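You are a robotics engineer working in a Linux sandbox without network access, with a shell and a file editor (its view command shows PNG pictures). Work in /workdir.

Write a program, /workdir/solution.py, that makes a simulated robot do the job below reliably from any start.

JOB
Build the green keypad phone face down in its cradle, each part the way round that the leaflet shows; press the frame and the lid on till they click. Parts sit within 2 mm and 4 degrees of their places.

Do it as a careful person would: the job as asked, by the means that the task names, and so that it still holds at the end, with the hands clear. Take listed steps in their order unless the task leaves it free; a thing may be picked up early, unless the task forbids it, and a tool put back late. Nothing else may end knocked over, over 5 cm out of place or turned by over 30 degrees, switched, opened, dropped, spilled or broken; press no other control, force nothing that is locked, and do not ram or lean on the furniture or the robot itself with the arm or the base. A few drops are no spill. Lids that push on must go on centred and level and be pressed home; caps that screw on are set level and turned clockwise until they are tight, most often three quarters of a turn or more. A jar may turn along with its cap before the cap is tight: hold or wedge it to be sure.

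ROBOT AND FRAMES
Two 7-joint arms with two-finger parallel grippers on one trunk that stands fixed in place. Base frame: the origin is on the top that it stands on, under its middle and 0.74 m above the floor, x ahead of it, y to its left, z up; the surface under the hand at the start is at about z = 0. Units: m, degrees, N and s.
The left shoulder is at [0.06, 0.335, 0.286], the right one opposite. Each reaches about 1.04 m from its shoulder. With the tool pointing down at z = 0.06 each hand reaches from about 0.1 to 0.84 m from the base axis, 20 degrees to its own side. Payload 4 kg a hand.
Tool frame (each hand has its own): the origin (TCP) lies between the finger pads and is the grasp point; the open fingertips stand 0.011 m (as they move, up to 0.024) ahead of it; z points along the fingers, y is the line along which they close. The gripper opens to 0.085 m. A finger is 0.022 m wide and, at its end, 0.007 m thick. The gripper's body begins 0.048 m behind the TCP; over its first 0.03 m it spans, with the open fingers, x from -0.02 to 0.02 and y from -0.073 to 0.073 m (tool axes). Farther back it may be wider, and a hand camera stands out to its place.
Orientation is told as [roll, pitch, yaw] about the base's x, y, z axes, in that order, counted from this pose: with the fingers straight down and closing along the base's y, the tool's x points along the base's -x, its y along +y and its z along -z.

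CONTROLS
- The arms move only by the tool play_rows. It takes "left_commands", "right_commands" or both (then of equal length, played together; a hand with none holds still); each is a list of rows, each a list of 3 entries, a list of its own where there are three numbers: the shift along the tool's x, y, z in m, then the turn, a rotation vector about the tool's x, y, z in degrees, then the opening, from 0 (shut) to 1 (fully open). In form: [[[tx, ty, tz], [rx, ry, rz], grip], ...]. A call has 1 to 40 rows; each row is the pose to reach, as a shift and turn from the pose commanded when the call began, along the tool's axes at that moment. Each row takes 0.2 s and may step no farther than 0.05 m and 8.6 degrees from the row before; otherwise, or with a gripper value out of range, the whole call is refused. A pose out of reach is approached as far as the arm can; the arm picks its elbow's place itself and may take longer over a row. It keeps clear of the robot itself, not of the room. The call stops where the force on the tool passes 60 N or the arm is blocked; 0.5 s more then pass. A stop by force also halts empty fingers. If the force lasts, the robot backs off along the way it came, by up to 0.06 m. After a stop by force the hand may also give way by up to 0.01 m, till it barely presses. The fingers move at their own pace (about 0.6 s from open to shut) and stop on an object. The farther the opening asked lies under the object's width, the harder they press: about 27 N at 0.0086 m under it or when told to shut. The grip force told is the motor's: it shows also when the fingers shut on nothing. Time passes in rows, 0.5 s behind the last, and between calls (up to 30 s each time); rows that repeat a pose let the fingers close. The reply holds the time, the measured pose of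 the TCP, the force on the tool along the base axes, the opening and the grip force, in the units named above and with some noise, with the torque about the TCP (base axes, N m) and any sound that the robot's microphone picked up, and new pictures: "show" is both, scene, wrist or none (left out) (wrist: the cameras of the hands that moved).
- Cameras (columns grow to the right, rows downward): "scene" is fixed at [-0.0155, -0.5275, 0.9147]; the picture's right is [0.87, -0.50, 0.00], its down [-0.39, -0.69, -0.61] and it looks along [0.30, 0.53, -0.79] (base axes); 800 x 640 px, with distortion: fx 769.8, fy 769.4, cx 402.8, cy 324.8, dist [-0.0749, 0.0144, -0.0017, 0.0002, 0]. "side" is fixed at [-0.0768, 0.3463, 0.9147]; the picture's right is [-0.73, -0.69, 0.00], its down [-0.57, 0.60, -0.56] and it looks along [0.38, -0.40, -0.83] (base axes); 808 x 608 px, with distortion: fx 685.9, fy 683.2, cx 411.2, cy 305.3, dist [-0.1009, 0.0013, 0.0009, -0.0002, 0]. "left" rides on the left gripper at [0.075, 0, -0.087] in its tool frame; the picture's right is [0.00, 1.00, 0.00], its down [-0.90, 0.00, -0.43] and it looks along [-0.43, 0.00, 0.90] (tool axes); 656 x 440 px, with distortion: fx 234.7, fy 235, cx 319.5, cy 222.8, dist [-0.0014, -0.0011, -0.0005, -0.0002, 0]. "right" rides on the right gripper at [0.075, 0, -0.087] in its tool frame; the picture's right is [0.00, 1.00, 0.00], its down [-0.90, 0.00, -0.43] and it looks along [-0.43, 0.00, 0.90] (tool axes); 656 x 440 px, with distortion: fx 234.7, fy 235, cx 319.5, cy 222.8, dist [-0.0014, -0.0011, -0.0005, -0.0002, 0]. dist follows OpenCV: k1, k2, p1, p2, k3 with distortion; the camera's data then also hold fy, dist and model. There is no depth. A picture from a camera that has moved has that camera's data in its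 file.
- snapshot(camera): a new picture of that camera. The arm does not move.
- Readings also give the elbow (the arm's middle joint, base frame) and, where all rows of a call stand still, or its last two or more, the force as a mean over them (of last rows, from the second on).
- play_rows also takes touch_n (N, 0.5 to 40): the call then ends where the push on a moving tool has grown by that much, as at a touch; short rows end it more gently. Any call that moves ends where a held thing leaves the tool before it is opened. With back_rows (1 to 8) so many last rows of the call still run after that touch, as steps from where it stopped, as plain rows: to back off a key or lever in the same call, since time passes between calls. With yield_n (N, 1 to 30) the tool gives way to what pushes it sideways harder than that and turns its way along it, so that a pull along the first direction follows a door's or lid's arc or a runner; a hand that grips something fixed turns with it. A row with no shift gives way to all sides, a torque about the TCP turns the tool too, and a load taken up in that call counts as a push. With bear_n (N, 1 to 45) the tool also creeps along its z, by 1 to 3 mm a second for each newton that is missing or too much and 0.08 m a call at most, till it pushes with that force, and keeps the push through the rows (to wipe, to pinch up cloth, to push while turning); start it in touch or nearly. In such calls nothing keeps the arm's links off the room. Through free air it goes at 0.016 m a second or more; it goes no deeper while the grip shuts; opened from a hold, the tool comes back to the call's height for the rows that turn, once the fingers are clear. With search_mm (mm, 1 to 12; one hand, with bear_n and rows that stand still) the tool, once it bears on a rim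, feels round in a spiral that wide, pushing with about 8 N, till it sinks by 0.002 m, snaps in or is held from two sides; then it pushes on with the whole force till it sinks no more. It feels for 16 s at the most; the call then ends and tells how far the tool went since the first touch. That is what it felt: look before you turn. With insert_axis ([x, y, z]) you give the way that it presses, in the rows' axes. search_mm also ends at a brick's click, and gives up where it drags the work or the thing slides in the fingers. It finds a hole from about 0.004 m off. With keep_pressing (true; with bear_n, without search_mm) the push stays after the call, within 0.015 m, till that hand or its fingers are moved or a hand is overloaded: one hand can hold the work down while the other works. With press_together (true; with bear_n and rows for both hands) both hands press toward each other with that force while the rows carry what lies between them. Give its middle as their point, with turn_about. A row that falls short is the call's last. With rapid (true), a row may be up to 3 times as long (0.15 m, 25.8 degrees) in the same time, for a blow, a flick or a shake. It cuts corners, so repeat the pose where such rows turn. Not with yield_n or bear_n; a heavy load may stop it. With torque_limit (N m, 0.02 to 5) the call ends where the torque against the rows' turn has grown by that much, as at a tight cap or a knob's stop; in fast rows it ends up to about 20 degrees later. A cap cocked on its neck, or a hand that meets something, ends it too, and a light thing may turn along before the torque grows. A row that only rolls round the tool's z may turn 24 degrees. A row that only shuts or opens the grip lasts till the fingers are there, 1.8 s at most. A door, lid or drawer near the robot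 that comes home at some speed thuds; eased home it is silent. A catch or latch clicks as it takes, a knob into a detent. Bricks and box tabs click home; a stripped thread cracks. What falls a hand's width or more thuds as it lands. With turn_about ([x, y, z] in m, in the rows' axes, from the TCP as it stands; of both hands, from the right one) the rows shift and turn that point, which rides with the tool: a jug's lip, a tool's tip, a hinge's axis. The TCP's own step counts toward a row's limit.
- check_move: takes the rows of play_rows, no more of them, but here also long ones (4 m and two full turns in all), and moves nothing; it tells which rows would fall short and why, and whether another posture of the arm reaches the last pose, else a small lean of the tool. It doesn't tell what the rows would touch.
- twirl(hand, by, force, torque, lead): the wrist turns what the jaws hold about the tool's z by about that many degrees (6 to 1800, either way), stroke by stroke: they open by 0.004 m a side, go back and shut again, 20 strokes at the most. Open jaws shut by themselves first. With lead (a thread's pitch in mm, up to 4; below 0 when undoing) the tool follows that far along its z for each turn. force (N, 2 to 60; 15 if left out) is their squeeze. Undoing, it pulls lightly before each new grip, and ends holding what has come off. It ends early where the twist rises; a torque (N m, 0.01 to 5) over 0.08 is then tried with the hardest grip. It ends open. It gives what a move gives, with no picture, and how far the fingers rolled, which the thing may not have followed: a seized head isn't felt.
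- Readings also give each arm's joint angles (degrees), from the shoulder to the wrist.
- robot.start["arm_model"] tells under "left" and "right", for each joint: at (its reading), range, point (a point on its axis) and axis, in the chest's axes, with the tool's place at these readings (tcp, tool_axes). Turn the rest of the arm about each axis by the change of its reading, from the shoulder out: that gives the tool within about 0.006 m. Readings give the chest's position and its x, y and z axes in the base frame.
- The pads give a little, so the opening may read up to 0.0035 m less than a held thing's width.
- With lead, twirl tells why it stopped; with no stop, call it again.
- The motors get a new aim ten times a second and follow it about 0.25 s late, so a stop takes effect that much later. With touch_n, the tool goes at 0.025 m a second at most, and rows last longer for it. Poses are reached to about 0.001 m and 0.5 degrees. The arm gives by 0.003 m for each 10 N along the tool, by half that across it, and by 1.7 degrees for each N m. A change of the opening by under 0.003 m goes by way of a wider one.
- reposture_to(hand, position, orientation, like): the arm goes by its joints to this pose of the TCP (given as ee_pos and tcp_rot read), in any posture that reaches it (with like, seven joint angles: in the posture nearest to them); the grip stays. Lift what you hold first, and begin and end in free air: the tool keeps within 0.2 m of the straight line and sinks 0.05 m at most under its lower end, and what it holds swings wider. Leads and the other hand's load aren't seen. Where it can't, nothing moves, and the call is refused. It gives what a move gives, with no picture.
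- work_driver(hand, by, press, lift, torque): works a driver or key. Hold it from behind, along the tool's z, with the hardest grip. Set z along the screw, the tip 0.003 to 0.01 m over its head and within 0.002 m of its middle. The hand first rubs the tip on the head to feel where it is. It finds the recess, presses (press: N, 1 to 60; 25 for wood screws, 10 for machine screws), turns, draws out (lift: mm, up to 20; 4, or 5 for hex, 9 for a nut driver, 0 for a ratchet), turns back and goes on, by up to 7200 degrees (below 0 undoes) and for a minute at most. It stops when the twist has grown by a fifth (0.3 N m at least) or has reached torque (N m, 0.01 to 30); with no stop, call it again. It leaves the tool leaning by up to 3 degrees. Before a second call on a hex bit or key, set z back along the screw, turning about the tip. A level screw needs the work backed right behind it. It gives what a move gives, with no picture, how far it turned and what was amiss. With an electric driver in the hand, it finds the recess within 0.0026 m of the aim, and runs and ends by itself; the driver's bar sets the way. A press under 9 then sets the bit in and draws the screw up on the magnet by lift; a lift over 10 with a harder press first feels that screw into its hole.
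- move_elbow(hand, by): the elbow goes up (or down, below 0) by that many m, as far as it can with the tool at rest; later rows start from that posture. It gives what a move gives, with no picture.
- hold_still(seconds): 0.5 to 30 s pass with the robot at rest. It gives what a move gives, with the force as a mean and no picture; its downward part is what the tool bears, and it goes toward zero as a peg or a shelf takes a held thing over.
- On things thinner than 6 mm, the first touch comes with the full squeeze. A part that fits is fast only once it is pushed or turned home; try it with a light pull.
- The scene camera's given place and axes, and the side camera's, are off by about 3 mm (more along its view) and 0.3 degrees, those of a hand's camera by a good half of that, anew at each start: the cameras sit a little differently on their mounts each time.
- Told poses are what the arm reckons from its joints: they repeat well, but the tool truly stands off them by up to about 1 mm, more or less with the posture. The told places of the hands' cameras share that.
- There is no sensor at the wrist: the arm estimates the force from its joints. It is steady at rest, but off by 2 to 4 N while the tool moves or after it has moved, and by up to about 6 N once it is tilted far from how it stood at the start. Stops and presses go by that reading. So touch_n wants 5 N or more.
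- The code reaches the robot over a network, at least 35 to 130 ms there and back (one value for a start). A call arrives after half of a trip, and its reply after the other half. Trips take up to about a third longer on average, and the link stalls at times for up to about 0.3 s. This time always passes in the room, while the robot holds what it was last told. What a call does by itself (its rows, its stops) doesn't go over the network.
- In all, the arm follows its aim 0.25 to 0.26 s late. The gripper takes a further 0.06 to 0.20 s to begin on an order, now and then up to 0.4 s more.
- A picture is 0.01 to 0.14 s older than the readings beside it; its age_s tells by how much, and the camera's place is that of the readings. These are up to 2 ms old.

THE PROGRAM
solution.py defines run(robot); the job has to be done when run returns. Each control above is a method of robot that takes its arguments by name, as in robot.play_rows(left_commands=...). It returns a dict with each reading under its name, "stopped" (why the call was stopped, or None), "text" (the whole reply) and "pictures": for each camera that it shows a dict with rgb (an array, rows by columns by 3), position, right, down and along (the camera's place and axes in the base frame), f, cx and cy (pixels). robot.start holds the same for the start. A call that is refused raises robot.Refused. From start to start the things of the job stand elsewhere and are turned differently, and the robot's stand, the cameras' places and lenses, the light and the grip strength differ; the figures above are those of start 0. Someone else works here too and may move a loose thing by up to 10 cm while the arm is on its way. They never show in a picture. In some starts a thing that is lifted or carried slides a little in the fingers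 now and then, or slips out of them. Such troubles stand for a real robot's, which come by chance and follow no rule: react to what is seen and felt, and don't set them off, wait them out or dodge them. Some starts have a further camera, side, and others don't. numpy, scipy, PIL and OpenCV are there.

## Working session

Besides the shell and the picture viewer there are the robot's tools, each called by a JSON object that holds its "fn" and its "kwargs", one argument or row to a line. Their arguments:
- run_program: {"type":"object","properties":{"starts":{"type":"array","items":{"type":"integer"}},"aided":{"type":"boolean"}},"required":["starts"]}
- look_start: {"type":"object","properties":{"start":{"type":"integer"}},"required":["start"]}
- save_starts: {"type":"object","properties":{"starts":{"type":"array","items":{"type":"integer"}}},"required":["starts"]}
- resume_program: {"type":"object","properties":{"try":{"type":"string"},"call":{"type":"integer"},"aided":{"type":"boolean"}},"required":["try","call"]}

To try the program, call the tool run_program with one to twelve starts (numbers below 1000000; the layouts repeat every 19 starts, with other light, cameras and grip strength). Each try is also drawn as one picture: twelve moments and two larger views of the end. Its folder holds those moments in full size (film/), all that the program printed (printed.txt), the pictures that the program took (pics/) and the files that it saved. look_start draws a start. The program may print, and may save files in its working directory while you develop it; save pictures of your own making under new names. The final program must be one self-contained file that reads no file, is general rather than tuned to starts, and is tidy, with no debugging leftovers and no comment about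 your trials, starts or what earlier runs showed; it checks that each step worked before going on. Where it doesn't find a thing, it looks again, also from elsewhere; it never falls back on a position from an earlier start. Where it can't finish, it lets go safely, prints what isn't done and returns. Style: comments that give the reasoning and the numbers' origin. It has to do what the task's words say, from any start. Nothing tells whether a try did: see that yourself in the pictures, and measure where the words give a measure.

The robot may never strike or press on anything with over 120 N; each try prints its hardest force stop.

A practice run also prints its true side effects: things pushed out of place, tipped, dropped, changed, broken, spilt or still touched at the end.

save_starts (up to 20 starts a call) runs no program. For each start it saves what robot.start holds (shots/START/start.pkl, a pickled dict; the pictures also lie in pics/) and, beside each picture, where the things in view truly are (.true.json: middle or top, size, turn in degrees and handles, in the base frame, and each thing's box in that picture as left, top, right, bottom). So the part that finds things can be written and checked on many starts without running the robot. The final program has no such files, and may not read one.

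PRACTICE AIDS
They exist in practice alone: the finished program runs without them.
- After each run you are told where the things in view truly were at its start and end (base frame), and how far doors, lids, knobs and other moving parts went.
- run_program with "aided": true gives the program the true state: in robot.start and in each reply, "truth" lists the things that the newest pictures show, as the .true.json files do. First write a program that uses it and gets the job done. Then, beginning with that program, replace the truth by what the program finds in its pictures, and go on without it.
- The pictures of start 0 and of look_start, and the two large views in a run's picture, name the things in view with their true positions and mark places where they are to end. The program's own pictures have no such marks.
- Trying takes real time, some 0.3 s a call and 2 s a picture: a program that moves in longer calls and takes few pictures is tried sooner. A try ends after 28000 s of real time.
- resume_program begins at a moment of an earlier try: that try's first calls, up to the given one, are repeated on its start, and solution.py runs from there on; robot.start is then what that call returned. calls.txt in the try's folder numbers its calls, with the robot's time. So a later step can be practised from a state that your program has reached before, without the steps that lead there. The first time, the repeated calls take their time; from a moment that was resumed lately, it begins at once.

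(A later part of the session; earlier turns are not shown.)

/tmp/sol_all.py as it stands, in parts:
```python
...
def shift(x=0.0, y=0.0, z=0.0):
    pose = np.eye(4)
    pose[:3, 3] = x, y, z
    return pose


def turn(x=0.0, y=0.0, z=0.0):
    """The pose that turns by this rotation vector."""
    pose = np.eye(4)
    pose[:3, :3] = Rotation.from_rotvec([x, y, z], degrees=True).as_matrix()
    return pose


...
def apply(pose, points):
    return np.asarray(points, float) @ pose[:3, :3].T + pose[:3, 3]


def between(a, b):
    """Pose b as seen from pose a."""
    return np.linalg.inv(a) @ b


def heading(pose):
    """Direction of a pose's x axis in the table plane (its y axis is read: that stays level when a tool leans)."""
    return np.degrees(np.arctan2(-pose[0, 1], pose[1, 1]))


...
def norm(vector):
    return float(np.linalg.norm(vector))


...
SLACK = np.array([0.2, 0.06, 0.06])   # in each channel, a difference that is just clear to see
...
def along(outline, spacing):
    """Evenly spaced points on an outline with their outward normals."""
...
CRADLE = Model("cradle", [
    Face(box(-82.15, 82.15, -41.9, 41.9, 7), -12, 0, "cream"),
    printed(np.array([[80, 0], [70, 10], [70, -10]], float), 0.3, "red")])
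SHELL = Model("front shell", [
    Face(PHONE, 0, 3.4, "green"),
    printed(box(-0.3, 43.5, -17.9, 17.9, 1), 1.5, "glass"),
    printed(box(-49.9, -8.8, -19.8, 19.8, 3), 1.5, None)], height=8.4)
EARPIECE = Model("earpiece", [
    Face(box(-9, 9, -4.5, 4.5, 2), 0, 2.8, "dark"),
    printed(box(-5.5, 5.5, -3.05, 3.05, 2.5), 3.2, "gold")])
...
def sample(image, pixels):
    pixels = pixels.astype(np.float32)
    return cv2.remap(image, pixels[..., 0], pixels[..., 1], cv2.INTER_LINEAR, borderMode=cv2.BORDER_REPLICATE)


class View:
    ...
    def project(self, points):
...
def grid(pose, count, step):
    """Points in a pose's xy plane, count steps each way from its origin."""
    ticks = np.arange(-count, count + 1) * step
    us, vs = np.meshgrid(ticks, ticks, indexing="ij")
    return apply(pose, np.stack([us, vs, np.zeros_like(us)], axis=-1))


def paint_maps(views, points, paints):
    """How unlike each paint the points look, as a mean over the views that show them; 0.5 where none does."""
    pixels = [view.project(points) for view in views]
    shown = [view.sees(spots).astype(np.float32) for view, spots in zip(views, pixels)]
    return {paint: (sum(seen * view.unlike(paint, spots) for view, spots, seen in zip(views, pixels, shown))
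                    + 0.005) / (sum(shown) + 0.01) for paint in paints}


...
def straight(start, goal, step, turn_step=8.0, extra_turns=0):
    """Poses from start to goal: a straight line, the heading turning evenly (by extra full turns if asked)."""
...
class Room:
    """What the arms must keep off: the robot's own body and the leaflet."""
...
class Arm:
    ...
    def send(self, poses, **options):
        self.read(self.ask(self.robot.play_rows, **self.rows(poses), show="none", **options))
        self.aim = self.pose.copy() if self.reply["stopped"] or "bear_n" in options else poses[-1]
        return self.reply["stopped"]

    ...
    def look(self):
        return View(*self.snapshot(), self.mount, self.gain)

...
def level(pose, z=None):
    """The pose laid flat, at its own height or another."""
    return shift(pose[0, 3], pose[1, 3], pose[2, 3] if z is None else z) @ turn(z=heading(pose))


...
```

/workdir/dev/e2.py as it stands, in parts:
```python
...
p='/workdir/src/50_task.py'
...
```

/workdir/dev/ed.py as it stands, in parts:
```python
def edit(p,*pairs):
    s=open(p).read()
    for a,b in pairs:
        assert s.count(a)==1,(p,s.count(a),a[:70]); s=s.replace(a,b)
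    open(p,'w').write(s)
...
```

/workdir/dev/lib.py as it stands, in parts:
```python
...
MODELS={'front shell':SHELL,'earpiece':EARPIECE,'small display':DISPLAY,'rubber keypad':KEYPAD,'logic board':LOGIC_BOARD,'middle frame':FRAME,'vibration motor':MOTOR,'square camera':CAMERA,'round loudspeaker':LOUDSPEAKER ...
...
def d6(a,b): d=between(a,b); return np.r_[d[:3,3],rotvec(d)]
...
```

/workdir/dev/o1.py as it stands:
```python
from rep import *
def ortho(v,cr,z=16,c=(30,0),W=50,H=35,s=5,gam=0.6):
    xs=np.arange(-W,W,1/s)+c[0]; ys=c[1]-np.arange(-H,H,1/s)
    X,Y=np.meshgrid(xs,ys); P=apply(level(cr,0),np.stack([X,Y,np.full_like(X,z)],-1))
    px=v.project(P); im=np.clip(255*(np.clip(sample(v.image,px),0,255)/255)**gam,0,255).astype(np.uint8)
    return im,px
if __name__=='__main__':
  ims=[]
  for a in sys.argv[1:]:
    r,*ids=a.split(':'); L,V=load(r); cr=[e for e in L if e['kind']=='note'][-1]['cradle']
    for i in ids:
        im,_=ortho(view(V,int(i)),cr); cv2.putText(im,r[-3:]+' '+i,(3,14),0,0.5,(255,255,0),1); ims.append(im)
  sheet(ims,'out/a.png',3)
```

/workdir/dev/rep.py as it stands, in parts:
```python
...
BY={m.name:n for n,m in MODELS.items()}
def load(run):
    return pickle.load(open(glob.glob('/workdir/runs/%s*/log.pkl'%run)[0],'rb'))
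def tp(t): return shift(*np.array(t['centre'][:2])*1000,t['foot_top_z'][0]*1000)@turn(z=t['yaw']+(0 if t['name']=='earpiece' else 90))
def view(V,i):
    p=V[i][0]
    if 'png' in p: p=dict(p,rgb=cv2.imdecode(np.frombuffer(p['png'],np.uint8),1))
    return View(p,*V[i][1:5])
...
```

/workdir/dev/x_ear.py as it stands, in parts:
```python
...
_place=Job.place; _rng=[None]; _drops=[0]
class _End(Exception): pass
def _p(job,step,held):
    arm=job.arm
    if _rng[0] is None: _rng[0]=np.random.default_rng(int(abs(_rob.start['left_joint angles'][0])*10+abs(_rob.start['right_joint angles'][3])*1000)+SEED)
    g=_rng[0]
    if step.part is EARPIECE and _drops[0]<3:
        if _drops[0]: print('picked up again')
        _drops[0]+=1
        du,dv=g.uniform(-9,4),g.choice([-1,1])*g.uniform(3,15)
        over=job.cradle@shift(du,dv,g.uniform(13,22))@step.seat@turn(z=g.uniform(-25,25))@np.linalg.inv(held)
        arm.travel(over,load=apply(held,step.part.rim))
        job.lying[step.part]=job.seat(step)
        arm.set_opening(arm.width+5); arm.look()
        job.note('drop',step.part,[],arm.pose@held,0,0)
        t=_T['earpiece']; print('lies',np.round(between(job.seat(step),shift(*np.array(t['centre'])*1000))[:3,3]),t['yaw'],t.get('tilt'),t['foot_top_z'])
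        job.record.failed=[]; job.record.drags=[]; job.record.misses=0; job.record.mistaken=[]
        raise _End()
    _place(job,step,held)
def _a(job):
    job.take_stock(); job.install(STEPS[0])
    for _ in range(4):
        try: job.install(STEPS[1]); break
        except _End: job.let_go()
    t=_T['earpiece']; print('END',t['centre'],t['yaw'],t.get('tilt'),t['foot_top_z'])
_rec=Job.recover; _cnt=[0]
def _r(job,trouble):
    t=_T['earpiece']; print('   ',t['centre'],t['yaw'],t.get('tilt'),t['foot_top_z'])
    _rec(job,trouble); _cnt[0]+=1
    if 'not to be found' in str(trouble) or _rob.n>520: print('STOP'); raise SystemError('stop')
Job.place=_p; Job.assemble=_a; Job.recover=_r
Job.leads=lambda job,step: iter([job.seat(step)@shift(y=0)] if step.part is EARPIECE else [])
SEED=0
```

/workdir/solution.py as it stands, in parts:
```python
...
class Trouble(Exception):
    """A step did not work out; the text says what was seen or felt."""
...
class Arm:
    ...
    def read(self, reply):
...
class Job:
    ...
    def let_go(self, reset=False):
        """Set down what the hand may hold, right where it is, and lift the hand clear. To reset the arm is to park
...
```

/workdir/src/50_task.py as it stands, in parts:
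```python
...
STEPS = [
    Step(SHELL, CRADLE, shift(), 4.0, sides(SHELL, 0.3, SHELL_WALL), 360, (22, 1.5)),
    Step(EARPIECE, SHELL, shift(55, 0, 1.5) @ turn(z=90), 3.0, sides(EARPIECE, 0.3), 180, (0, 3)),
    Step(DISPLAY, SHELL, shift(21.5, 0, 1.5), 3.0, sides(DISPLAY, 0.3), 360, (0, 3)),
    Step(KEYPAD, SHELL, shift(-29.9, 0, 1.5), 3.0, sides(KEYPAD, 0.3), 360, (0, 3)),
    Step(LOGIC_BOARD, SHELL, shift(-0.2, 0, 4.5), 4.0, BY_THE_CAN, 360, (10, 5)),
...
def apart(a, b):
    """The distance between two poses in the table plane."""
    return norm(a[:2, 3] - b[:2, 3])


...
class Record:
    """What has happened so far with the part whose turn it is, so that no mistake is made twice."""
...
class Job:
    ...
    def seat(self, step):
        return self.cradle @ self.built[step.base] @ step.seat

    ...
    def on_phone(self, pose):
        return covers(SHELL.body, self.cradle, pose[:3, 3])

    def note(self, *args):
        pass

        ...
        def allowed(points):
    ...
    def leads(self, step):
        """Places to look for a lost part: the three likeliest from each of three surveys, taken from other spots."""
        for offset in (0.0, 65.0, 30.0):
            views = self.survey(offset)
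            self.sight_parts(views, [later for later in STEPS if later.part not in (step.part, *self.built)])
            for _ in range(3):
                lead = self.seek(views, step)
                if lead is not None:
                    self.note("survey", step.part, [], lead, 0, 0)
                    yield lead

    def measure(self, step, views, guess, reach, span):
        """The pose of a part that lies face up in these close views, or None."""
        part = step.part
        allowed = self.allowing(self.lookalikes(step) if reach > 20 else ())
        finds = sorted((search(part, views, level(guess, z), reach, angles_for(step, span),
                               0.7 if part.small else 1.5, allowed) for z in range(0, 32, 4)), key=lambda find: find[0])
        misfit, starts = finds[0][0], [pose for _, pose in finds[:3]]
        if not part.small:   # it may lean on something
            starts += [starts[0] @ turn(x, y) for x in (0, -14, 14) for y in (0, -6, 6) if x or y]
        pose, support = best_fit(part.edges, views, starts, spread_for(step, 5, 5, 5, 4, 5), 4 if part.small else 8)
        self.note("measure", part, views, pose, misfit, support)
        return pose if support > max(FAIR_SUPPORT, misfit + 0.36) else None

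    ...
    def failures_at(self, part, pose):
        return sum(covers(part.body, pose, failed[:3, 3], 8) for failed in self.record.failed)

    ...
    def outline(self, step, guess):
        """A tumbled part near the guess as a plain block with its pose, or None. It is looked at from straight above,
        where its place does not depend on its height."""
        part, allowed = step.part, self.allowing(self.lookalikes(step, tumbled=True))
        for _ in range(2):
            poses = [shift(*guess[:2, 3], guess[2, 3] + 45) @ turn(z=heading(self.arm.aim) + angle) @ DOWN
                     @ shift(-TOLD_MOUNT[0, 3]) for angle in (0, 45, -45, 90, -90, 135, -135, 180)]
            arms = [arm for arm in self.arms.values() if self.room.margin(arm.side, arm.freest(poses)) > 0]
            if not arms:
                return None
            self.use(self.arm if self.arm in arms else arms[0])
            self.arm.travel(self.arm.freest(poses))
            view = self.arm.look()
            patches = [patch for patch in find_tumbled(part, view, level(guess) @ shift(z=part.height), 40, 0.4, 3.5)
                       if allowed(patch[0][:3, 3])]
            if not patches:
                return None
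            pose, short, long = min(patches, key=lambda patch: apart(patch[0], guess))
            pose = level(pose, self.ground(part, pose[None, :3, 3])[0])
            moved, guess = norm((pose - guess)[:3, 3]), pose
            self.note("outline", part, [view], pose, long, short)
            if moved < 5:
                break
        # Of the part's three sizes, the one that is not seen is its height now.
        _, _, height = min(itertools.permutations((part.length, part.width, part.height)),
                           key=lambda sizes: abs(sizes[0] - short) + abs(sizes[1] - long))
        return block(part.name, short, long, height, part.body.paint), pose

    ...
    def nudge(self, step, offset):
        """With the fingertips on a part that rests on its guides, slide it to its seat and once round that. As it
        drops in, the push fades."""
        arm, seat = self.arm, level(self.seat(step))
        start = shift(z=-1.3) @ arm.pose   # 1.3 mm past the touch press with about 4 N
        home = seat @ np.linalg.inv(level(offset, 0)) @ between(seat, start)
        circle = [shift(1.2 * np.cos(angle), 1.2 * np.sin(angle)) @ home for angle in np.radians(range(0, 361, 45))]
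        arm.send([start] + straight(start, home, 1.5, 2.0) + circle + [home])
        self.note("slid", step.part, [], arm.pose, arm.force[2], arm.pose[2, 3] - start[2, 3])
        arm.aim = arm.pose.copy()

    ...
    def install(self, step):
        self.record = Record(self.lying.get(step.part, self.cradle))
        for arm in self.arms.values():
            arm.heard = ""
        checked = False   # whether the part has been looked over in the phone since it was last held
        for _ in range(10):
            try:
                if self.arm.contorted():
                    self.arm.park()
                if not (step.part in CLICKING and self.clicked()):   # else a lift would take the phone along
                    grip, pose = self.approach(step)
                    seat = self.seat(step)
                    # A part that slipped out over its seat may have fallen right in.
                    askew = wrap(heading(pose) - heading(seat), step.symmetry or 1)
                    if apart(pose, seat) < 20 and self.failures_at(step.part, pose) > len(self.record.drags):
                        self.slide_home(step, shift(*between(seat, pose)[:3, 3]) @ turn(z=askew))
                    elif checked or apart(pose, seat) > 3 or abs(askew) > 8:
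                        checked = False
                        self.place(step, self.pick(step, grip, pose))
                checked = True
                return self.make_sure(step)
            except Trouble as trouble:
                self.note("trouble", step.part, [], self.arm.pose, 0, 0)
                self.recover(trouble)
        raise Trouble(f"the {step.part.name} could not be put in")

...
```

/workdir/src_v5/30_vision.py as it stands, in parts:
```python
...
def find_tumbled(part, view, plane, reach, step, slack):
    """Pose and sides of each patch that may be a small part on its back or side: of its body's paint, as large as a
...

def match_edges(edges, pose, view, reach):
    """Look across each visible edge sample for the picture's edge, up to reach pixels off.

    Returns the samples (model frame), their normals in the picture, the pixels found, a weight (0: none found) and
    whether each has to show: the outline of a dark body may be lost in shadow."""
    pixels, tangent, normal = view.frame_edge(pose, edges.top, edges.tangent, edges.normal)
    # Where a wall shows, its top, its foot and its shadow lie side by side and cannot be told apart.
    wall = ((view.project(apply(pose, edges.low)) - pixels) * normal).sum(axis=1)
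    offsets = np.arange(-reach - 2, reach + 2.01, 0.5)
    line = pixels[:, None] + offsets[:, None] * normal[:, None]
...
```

View /workdir/out/a.png

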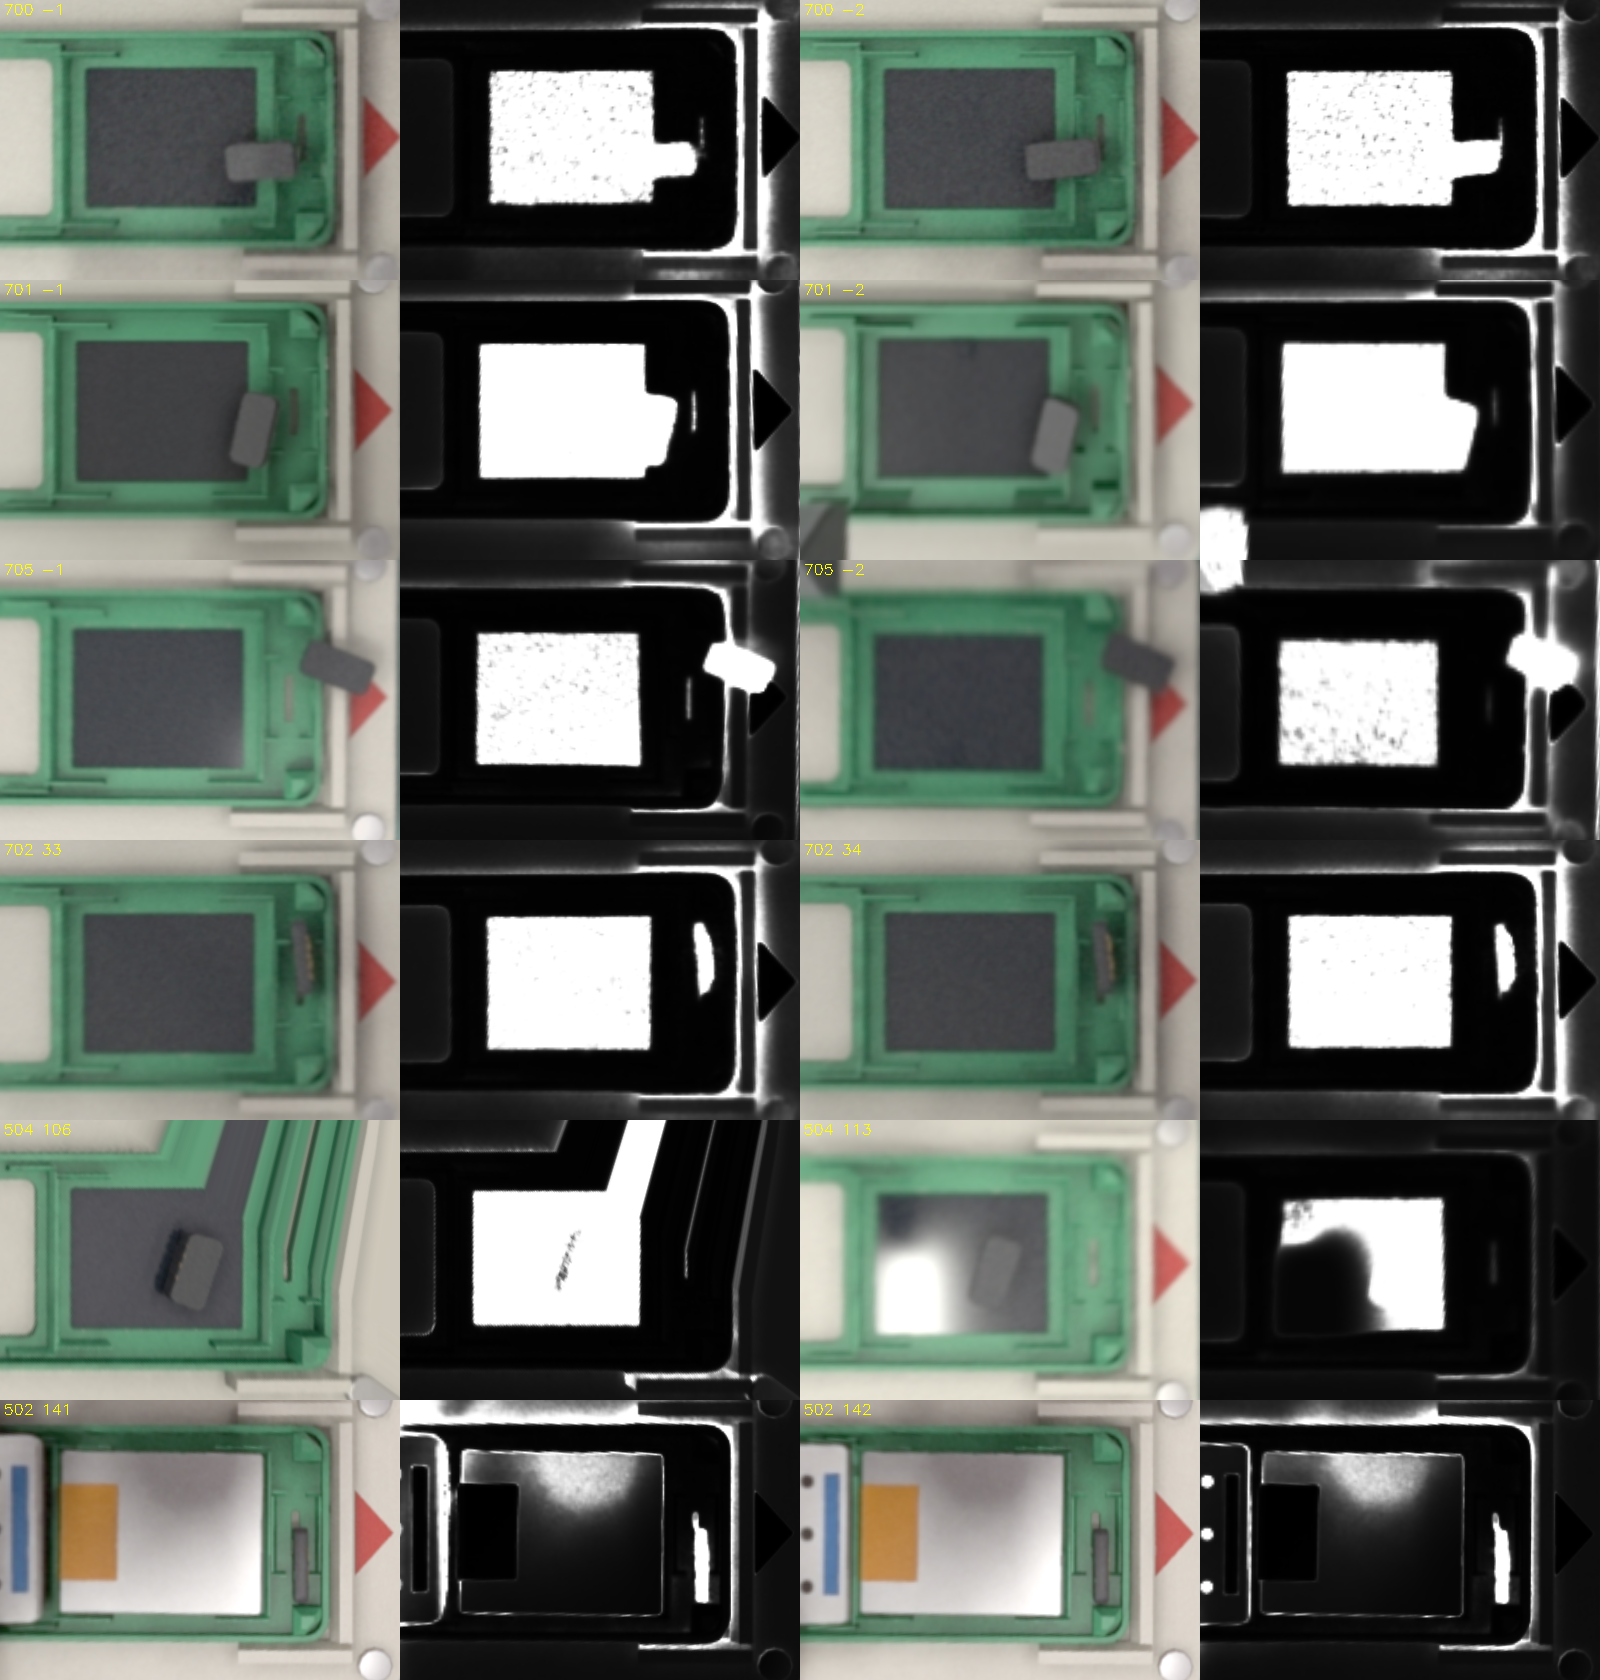

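```bash
cd /workdir && cat > dev/o3.py <<'E'
from o1 import *
def find_back(part, view, plane, reach, allowed=None):
    step, pad = 0.5, 26
    count = int(reach / step); size = 2 * count + 1
    points = grid(plane, count + pad, step)
    colour = cv2.GaussianBlur(sample(np.dstack(view.colour), view.project(points)), (0, 0), BLUR) / SLACK.astype(np.float32)
    unlike = paint_maps([view], points, [part.body.paint])[part.body.paint]
    rim, normals = along(part.body.outline, 2)
    best = np.inf, None
    for angle in np.arange(0, 180, 7.5):
        def cells(image, out):
            spots = np.round((rim + out * normals) @ turn(z=angle)[:2, :2].T / step).astype(int) + pad
            return np.array([image[i:i + size, j:j + size] for i, j in spots])
        inner = cells(colour, -IN)
        contrast = ((inner - cells(colour, OUT)) ** 2).sum(axis=3)
        uneven = inner.var(axis=0).sum(axis=2)
        misfit = (1 / (1 + contrast / (C0 + K * uneven))).mean(axis=0) + cells(unlike, -2).mean(axis=0)
        i, j = np.unravel_index(misfit.argmin(), misfit.shape)
        if misfit[i, j] < best[0]:
            best = float(misfit[i, j]), plane @ shift((i - count) * step, (j - count) * step) @ turn(z=angle)
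    return best
BLUR,IN,OUT,C0,K=1.0,1.3,1.0,0.05,1.0
def cases():
    out=[]
    for f in sorted(glob.glob('runs/04[25]_*/log.pkl')+glob.glob('runs/04[6-9]_*/log.pkl')+glob.glob('runs/035_*/log.pkl')):
        r=f.split('/')[1]; L,V=load(r); notes=[e for e in L if e['kind']=='note']; cr=[e for e in notes if e['cradle'] is not None][5]['cradle']
        k=0;kp=0
        for i,v in enumerate(V):
            t=v[-1].get('earpiece'); d=v[-1].get('small display'); sh=v[-1].get('front shell')
            if not t or not sh or not d: continue
            if norm(np.array(sh['centre'][:2])*1000-cr[:2,3])>3 or norm(np.array(d['centre'][:2])*1000-cr[:2,3])<40: continue
            cam=(v[1]@v[3])[:3,3]; c=apply(cr,(45,0,4))
            if norm(cam[:2]-c[:2])>60 or cam[2]>175 or v[2]<80: continue
            e=np.array(t['centre'])*1000
            pos=t.get('tilt',0)>140 and norm(e[:2]-c[:2])<35
            if pos and kp<5 or not pos and k<4: out.append((r,i,V[i],cr,e,pos,t.get('tilt',0),norm(cam[:2]-e[:2]))); k+=not pos; kp+=pos
    return out
if __name__=='__main__':
    import os
    if not os.path.exists('out/back.pkl'): pickle.dump(cases(),open('out/back.pkl','wb'))
    for r,i,v,cr,e,pos,tl,off in pickle.load(open('out/back.pkl','rb')):
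        t0=time.time(); m,p=find_back(EARPIECE,view([v],0),level(cr,0)@shift(45,0,18),40)
        print(r,i,'POS' if pos else '   ',tl,'off %.0f'%off,'%.2f'%m,'err %.1f'%norm(p[:2,3]-e[:2]),between(cr,p)[:2,3],'%.0f'%heading(p),v[-1]['earpiece']['yaw'],'%.1fs'%(time.time()-t0))
E
python dev/o3.py
```

```text
035_start221 20     0 off 321 0.21 err 264.1 [11.0 -12.0] -0 -96.0 0.4s
035_start221 21     0 off 279 0.30 err 286.2 [37.5 -9.0] 90 -96.0 0.4s
035_start221 22     0 off 341 0.22 err 296.9 [34.0 11.5] -0 -96.0 0.5s
035_start221 23     0 off 297 0.24 err 295.5 [33.0 10.5] -0 -96.0 0.4s
035_start300 20     0 off 267 0.31 err 222.2 [11.5 -8.0] 90 -105.0 0.5s
035_start300 21     0 off 233 0.34 err 251.8 [35.5 12.0] -0 -105.0 0.5s
035_start300 22     0 off 284 0.27 err 234.0 [38.0 -11.5] -0 -105.0 0.5s
035_start300 23     0 off 247 0.29 err 252.4 [36.5 12.0] -0 -105.0 0.4s
035_start310 20     0 off 243 0.20 err 189.3 [13.0 -11.5] -0 -97.0 0.5s
035_start310 21     0 off 200 0.31 err 203.6 [10.0 11.5] -0 -97.0 0.5s
035_start310 22     0 off 261 0.20 err 205.6 [34.5 -11.5] -0 -97.0 0.5s
035_start310 23     0 off 217 0.26 err 218.9 [33.0 10.5] -0 -97.0 0.5s
035_start316 20     0 off 322 0.23 err 275.4 [8.5 7.0] 90 -97.0 0.5s
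035_start316 21     0 off 279 0.24 err 286.9 [38.0 -8.5] 90 -97.0 0.5s
035_start316 22     0 off 339 0.21 err 281.3 [34.0 -12.5] -0 -97.0 0.5s
035_start316 23     0 off 295 0.23 err 296.2 [33.5 11.0] -0 -97.0 0.5s
035_start319 20     0 off 269 0.19 err 240.2 [11.5 11.0] -0 -105.0 0.5s
035_start319 21     0 off 235 0.25 err 237.0 [36.0 -8.5] 90 -105.0 0.4s
035_start319 22     0 off 283 0.19 err 232.4 [33.0 -12.0] 7 -105.0 0.5s
035_start319 23     0 off 247 0.24 err 251.2 [32.0 11.5] -0 -105.0 0.5s
042_start500 34     0 off 241 0.23 err 187.0 [7.0 -8.5] 90 -97.0 0.4s
042_start500 35     0 off 198 0.28 err 185.6 [5.5 -9.0] 90 -97.0 0.5s
042_start500 36     0 off 261 0.22 err 206.3 [35.0 -11.0] -0 -97.0 0.5s
042_start500 37     0 off 217 0.29 err 219.0 [33.5 10.0] -0 -97.0 0.4s
042_start501 57     0 off 338 0.32 err 334.3 [34.0 13.0] -0 -76.0 0.5s
042_start501 58     0 off 305 0.31 err 320.6 [9.0 13.0] -0 -76.0 0.5s
042_start501 59     0 off 365 0.24 err 333.8 [34.5 12.0] -0 -76.0 0.5s
042_start501 60     0 off 329 0.20 err 333.6 [33.5 12.5] -0 -76.0 0.4s
042_start502 34     0 off 293 0.16 err 257.2 [8.0 -5.5] 90 -69.0 0.5s
042_start502 35     0 off 265 0.22 err 270.1 [5.0 10.0] 90 -69.0 0.5s
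042_start502 36     0 off 308 0.22 err 286.8 [35.0 14.0] -0 -69.0 0.5s
042_start502 37     0 off 277 0.27 err 256.1 [5.5 -5.5] 90 -69.0 0.5s
042_start503 44     0 off 317 0.24 err 287.1 [14.5 10.5] -0 -89.0 0.5s
042_start503 45     0 off 283 0.28 err 285.3 [40.0 -9.5] 90 -89.0 0.4s
042_start503 46     0 off 330 0.29 err 281.8 [37.5 -12.0] -0 -89.0 0.5s
042_start503 47     0 off 294 0.31 err 298.9 [36.0 10.5] -0 -89.0 0.5s
042_start504 36     0 off 269 0.19 err 279.4 [32.5 11.5] -0 -99.0 0.5s
042_start504 38     0 off 318 0.25 err 260.5 [9.5 7.0] 90 -99.0 0.5s
042_start504 39     0 off 277 0.29 err 279.7 [33.5 11.0] -0 -99.0 0.4s
042_start504 217 POS 180 off 61 0.19 err 0.0 [28.0 -3.0] 68 -108.0 0.5s
042_start504 218 POS 180 off 38 0.22 err 9.6 [35.5 -9.0] 90 -108.0 0.5s
042_start504 268 POS 180 off 35 0.04 err 1.1 [28.5 -2.0] 68 -108.0 0.5s
042_start504 269 POS 180 off 45 0.24 err 12.3 [32.5 -14.5] -0 -108.0 0.4s
042_start504 320 POS 180 off 36 0.05 err 0.5 [28.0 -2.5] 75 -108.0 0.5s
045_start700 20     0 off 272 0.26 err 251.6 [12.5 12.0] -0 -100.0 0.5s
045_start700 21     0 off 240 0.19 err 244.6 [7.0 7.0] 98 -100.0 0.4s
045_start700 22     0 off 290 0.16 err 243.5 [36.0 -11.0] -0 -100.0 0.5s
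045_start700 23     0 off 256 0.23 err 261.2 [33.5 11.5] -0 -100.0 0.5s
045_start700 31 POS 167 off 13 0.03 err 0.5 [45.0 -4.5] -0 -174.0 0.5s
045_start700 34 POS 167 off 13 0.02 err 0.7 [45.5 -4.5] -0 -174.0 0.5s
045_start700 35 POS 167 off 35 0.03 err 0.5 [45.0 -4.5] -0 -174.0 0.4s
045_start701 20     0 off 295 0.25 err 236.6 [12.5 -10.0] -0 -102.0 0.5s
045_start701 21     0 off 247 0.30 err 246.6 [18.0 0.0] -0 -102.0 0.4s
045_start701 22     0 off 317 0.26 err 268.3 [34.5 14.5] -0 -102.0 0.4s
045_start701 23     0 off 267 0.24 err 267.2 [33.5 14.0] -0 -102.0 0.5s
045_start701 33 POS 161 off 10 0.02 err 1.4 [43.0 -2.0] 75 -103.0 0.4s
045_start701 34 POS 161 off 34 0.02 err 0.7 [43.5 -2.5] 75 -103.0 0.5s
045_start701 37 POS 161 off 10 0.02 err 0.7 [43.5 -2.5] 75 -103.0 0.4s
045_start702 20     0 off 215 0.22 err 175.9 [8.5 6.0] 90 -98.0 0.5s
045_start702 21     0 off 178 0.29 err 182.2 [38.5 -9.0] 90 -98.0 0.4s
045_start702 22     0 off 232 0.21 err 177.3 [34.5 -12.0] -0 -98.0 0.5s
045_start702 23     0 off 192 0.27 err 193.7 [34.5 9.5] -0 -98.0 0.4s
045_start703 20     0 off 251 0.17 err 216.2 [6.5 6.0] 90 -93.0 0.5s
045_start703 21     0 off 219 0.21 err 221.8 [10.0 10.5] -0 -93.0 0.4s
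045_start703 22     0 off 264 0.22 err 232.1 [33.0 9.5] -0 -93.0 0.4s
045_start703 23     0 off 229 0.22 err 231.9 [32.5 9.5] 172 -93.0 0.5s
045_start704 20     0 off 266 0.31 err 233.1 [9.0 6.0] 90 -86.0 0.4s
045_start704 21     0 off 236 0.27 err 234.0 [37.5 -8.5] 90 -86.0 0.5s
045_start704 22     0 off 277 0.29 err 230.0 [34.0 -11.0] -0 -86.0 0.4s
045_start704 23     0 off 244 0.28 err 247.8 [33.5 10.0] -0 -86.0 0.5s
045_start705 20     0 off 315 0.19 err 290.9 [12.5 13.0] -0 -71.0 0.5s
045_start705 21     0 off 285 0.27 err 284.9 [36.0 -7.0] 90 -71.0 0.5s
045_start705 22     0 off 328 0.20 err 291.4 [12.5 13.5] -0 -71.0 0.5s
045_start705 23     0 off 296 0.27 err 299.8 [31.5 13.0] -0 -71.0 0.5s
045_start705 50 POS 174 off 2 0.06 err 0.7 [64.5 8.5] 158 159.0 0.5s
045_start705 53 POS 174 off 17 0.07 err 1.1 [64.0 8.5] 158 159.0 0.4s
```

```bash
cd /workdir && cat > dev/o4.py <<'E'
import o3
from o3 import *
C=pickle.load(open('out/back.pkl','rb'))
C=[c for c in C if c[5]]+[c for c in C if not c[5]][::3]
VS=[view([c[2]],0) for c in C]
for par in [(1.5,1.5,1.0,0.05,1.0),(1.5,1.5,1.2,0.1,1.0),(2.0,1.5,1.5,0.1,1.0),(1.5,1.5,1.5,0.1,0.0),(1.5,1.5,1.2,0.2,1.0)]:
    o3.BLUR,o3.IN,o3.OUT,o3.C0,o3.K=par
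    P=[];N=[]
    for (r,i,v,cr,e,pos,tl,off),w in zip(C,VS):
        m,p=find_back(EARPIECE,w,level(cr,0)@shift(45,0,18),40)
        (P if pos else N).append('%.2f/%.0f'%(m,norm(p[:2,3]-e[:2])) if pos else m)
    print(par,' '.join(P),'neg min %.2f'%min(N))
E
python dev/o4.py
```

```text
(1.5, 1.5, 1.0, 0.05, 1.0) 0.20/0 0.22/9 0.04/1 0.27/12 0.06/1 0.03/0 0.03/1 0.04/0 0.02/1 0.02/1 0.02/1 0.09/1 0.09/1 neg min 0.19
(1.5, 1.5, 1.2, 0.1, 1.0) 0.22/0 0.21/9 0.05/1 0.27/12 0.08/1 0.04/0 0.03/1 0.05/0 0.02/1 0.02/1 0.02/1 0.09/1 0.09/1 neg min 0.20
(2.0, 1.5, 1.5, 0.1, 1.0) 0.21/10 0.21/9 0.06/1 0.27/12 0.09/0 0.06/0 0.05/1 0.07/0 0.03/1 0.03/1 0.03/1 0.13/1 0.13/1 neg min 0.21
(1.5, 1.5, 1.5, 0.1, 0.0) 0.11/12 0.10/10 0.03/0 0.11/11 0.05/1 0.02/1 0.01/2 0.01/0 0.01/1 0.01/0 0.01/1 0.01/1 0.01/1 neg min 0.06
(1.5, 1.5, 1.2, 0.2, 1.0) 0.24/0 0.23/10 0.08/1 0.29/12 0.11/1 0.05/0 0.04/1 0.06/0 0.03/1 0.03/1 0.03/1 0.09/1 0.09/1 neg min 0.25
```

```bash
cd /workdir/dev && python - <<'E'
from ed import edit
edit('../src/30_vision.py',
('''def match_edges(edges, pose, view, reach):
''','''def find_back(part, view, plane, reach, step=0.5):
    """The misfit and pose of a small part on its back whose paint runs on into its ground, so that it makes no patch
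    of its own. Its outline is still a step in colour all round, larger than the unevenness within."""
    pad, count = int((part.length / 2 + 4) / step), int(reach / step)
    size, points = 2 * count + 1, grid(plane, count + pad, step)
    colour = cv2.GaussianBlur(sample(np.dstack(view.colour), view.project(points)), (0, 0), 1.5) / SLACK
    unlike = paint_maps([view], points, [part.body.paint])[part.body.paint]
    rim, normals = along(part.body.outline, 2)

    def ring(image, angle, outward):   # what the image holds beside each point of the rim, for all places at once
        cells = np.round((rim + outward * normals) @ turn(z=angle)[:2, :2].T / step).astype(int) + pad
        return np.array([image[i:i + size, j:j + size] for i, j in cells])

    finds = []
    for angle in np.arange(0, 180, 7.5):
        inner = ring(colour, angle, -1.5)
        grain = 0.1 + inner.var(axis=0).sum(axis=-1)
        contrast = ((inner - ring(colour, angle, 1.2)) ** 2).sum(axis=-1)
        misfit = (grain / (grain + contrast) + ring(unlike, angle, -2)).mean(axis=0)
        i, j = np.unravel_index(misfit.argmin(), misfit.shape)
        finds.append((misfit[i, j], plane @ shift((i - count) * step, (j - count) * step) @ turn(z=angle)))
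    return min(finds, key=lambda find: find[0])


def match_edges(edges, pose, view, reach):
'''))
edit('../src/50_task.py',
('''                    self.note("survey", step.part, [], lead, 0, 0)
                    yield lead
''','''                    self.note("survey", step.part, [], lead, 0, 0)
                    yield lead
            if step.part is EARPIECE:   # from afar it does not stand out from the shell's dark window
                yield self.cradle @ shift(45 - offset / 2, 0, 1.5)
'''),
('''            starts += [starts[0] @ turn(x, y) for x in (0, -14, 14) for y in (0, -6, 6) if x or y]
''','''            starts += [starts[0] @ turn(x, y) for x in (0, -14, 14) for y in (0, -6, 6) if x or y]
        if part is EARPIECE:   # on dark ground the probes find its gold, but not its heading
            starts += [start @ turn(z=angle) for start in starts for angle in (90, 45, -45)]
'''),
('''            view = self.arm.look()
            patches = [patch for patch in find_tumbled(part, view, level(guess) @ shift(z=part.height), 40, 0.4, 3.5)
                       if allowed(patch[0][:3, 3])]
            if not patches:
''','''            view, plane = self.arm.look(), level(guess) @ shift(z=part.height)
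            patches = [patch for patch in find_tumbled(part, view, plane, 40, 0.4, 3.5) if allowed(patch[0][:3, 3])]
            if part is EARPIECE:
                misfit, back = find_back(part, view, plane, 40)
                if misfit < 0.15 and (self.on_phone(back) or allowed(back[:3, 3])):   # bare glass has 0.2 or more
                    patches = [(back @ turn(z=90), part.width, part.length)]
            if not patches:
'''),
('''        arm.send([start] + straight(start, home, 1.5, 2.0) + circle + [home])
''','''        arm.send([start] + straight(start, home, 1.5, 4.0 if step.part.small else 2.0) + circle + [home])
'''),
('''                    if apart(pose, seat) < 20 and self.failures_at(step.part, pose) > len(self.record.drags):
''','''                    stuck = step.part is EARPIECE and self.failures_at(step.part, pose) > len(self.record.drags)
                    if stuck and apart(pose, seat) < 20:
'''))
E
cd .. && cat > dev/o5.py <<'E'
from rep import *
class R: start={}
for r in ('045_start703','045_start705','045_start700'):
    L,V=load(r); notes=[e for e in L if e['kind']=='note']
    job=Job.__new__(Job); job.room=Room(); job.room.leaflet_foot=(520,0); job.record=Record(np.eye(4)); job.furniture=[]
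    out=[]
    job.note=lambda *a: out.append(a)
    for k,e in enumerate(notes):
        if e['tag']=='measure' and e['part']=='earpiece':
            job.cradle=e['cradle']; job.built={CRADLE:np.eye(4),SHELL:e['built']['front shell']}; job.lying={MODELS[BY[n]]:p for n,p in e['lying'].items()}
            vs=[view(V,i) for i in e['views']]; t=e['truth']['earpiece']; T=tp(t)
            t0=time.time()
            p=job.measure(STEPS[1],vs,job.seat(STEPS[1]) if len(vs)==1 else T@turn(z=60*(r[-1]=='3')),*((110,360) if len(vs)==1 else (16,45)))
            print(r,e['n'],len(vs),t['tilt'],'%.2f %.2f'%out[-1][-2:],p is not None,d6(T,out[-1][3]),'%.1fs'%(time.time()-t0))
E
python dev/o5.py
```

```text
045_start703 82 2 0 0.17 1.00 True [-0.9 -0.2 -0.6 0.0 0.0 -0.4] 0.1s
045_start703 108 2 0 0.27 1.00 True [-0.8 -0.9 -0.4 -0.1 0.1 179.3] 0.2s
045_start703 108 1 0 0.27 1.00 True [-3.1 0.0 4.7 -0.1 0.0 -180.0] 0.6s
045_start703 117 2 0 0.28 1.00 True [-1.0 -0.7 0.4 0.0 0.1 179.7] 0.2s
045_start703 117 1 0 0.27 1.00 True [-3.0 0.1 4.7 0.1 0.0 179.9] 0.6s
045_start705 84 2 0 0.08 0.98 True [-0.9 -1.2 1.5 -0.0 0.1 -1.3] 0.1s
045_start705 90 2 0 0.10 1.00 True [0.5 -1.4 -0.8 -0.0 -0.0 -1.1] 0.1s
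045_start705 119 2 0 0.08 1.00 True [-1.3 1.0 -0.5 -0.1 -0.0 -0.2] 0.1s
045_start705 119 1 0 0.05 1.00 True [-1.3 2.3 1.9 -0.1 -0.0 0.5] 0.5s
045_start705 125 2 0 0.08 0.95 True [-0.0 0.6 1.5 0.0 0.0 -0.0] 0.1s
045_start705 148 2 0 0.08 1.00 True [-1.0 0.3 -0.5 0.0 -0.0 -0.6] 0.1s
045_start705 171 2 6 0.15 0.99 True [0.9 -0.5 1.3 0.2 -0.2 3.8] 0.1s
045_start705 171 1 6 0.12 1.00 True [0.4 0.3 -0.2 -0.1 0.1 -175.6] 0.5s
045_start705 179 2 6 0.19 1.00 True [-1.1 0.7 -0.1 0.1 -0.1 2.3] 0.1s
045_start705 193 2 6 0.17 0.99 True [-0.1 0.3 1.0 0.1 -0.0 -0.1] 0.1s
045_start705 208 2 174 0.52 0.42 False [-13.4 4.7 1.9 0.0 -0.0 82.5] 0.6s
045_start705 208 1 174 0.42 0.00 False [34.9 66.9 5.0 0.0 0.0 -84.8] 0.6s
045_start705 217 2 174 0.53 0.48 False [-11.4 3.6 1.2 -0.0 -0.0 85.4] 0.7s
045_start705 217 1 174 0.40 0.00 False [-77.0 -56.4 13.0 0.0 0.0 -9.8] 0.6s
045_start700 82 2 0 0.07 1.00 True [0.9 1.0 0.9 0.0 -0.1 -0.2] 0.1s
045_start700 107 2 167 0.57 0.25 False [-0.3 -4.7 3.1 -0.0 -0.0 59.5] 0.3s
045_start700 107 1 167 0.40 0.00 False [-106.5 38.9 10.0 0.0 0.0 -13.3] 0.6s
045_start700 117 2 167 0.57 0.27 False [-2.6 -1.1 -4.3 0.0 0.0 -79.3] 0.5s
045_start700 117 1 167 0.41 0.00 False [-115.3 42.6 14.0 0.0 0.0 -50.8] 0.7s
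```

```bash
cd /workdir && python - <<'E'
s=open('dev/x_ear.py').read()
s=s.replace('''Job.leads=lambda job,step: iter([job.seat(step)@shift(y=0)] if step.part is EARPIECE else [])\n''','')
s=s.replace("if 'not to be found' in str(trouble) or _rob.n>520: print('STOP'); raise SystemError('stop')","if 'not to be found' in str(trouble) or _rob.n>600: raise _Stop()")
s=s.replace("class _End(Exception): pass","class _End(Exception): pass\nclass _Stop(Exception): pass")
s=s.replace("        except _End: job.let_go()\n","        except _End: job.let_go()\n        except _Stop: print('STOP'); break\n")
s=s.replace("print('END',t['centre'],t['yaw'],t.get('tilt'),t['foot_top_z'])","print('END',t['centre'],t['yaw'],t.get('tilt'),t['foot_top_z']); raise Trouble('experiment over')")
s=s.replace("_drops[0]<3:\n        if _drops[0]: print('picked up again')","_drops[0]<3 and _rob.n<420:\n        if _drops[0]: print('picked up again',_rob.n)")
open('dev/x_ear.py','w').write(s)
E
cat src/*.py dev/x_ear.py dev/hook.py > solution.py && python -c "import ast;ast.parse(open('solution.py').read())"
```

```text
(no output)
```

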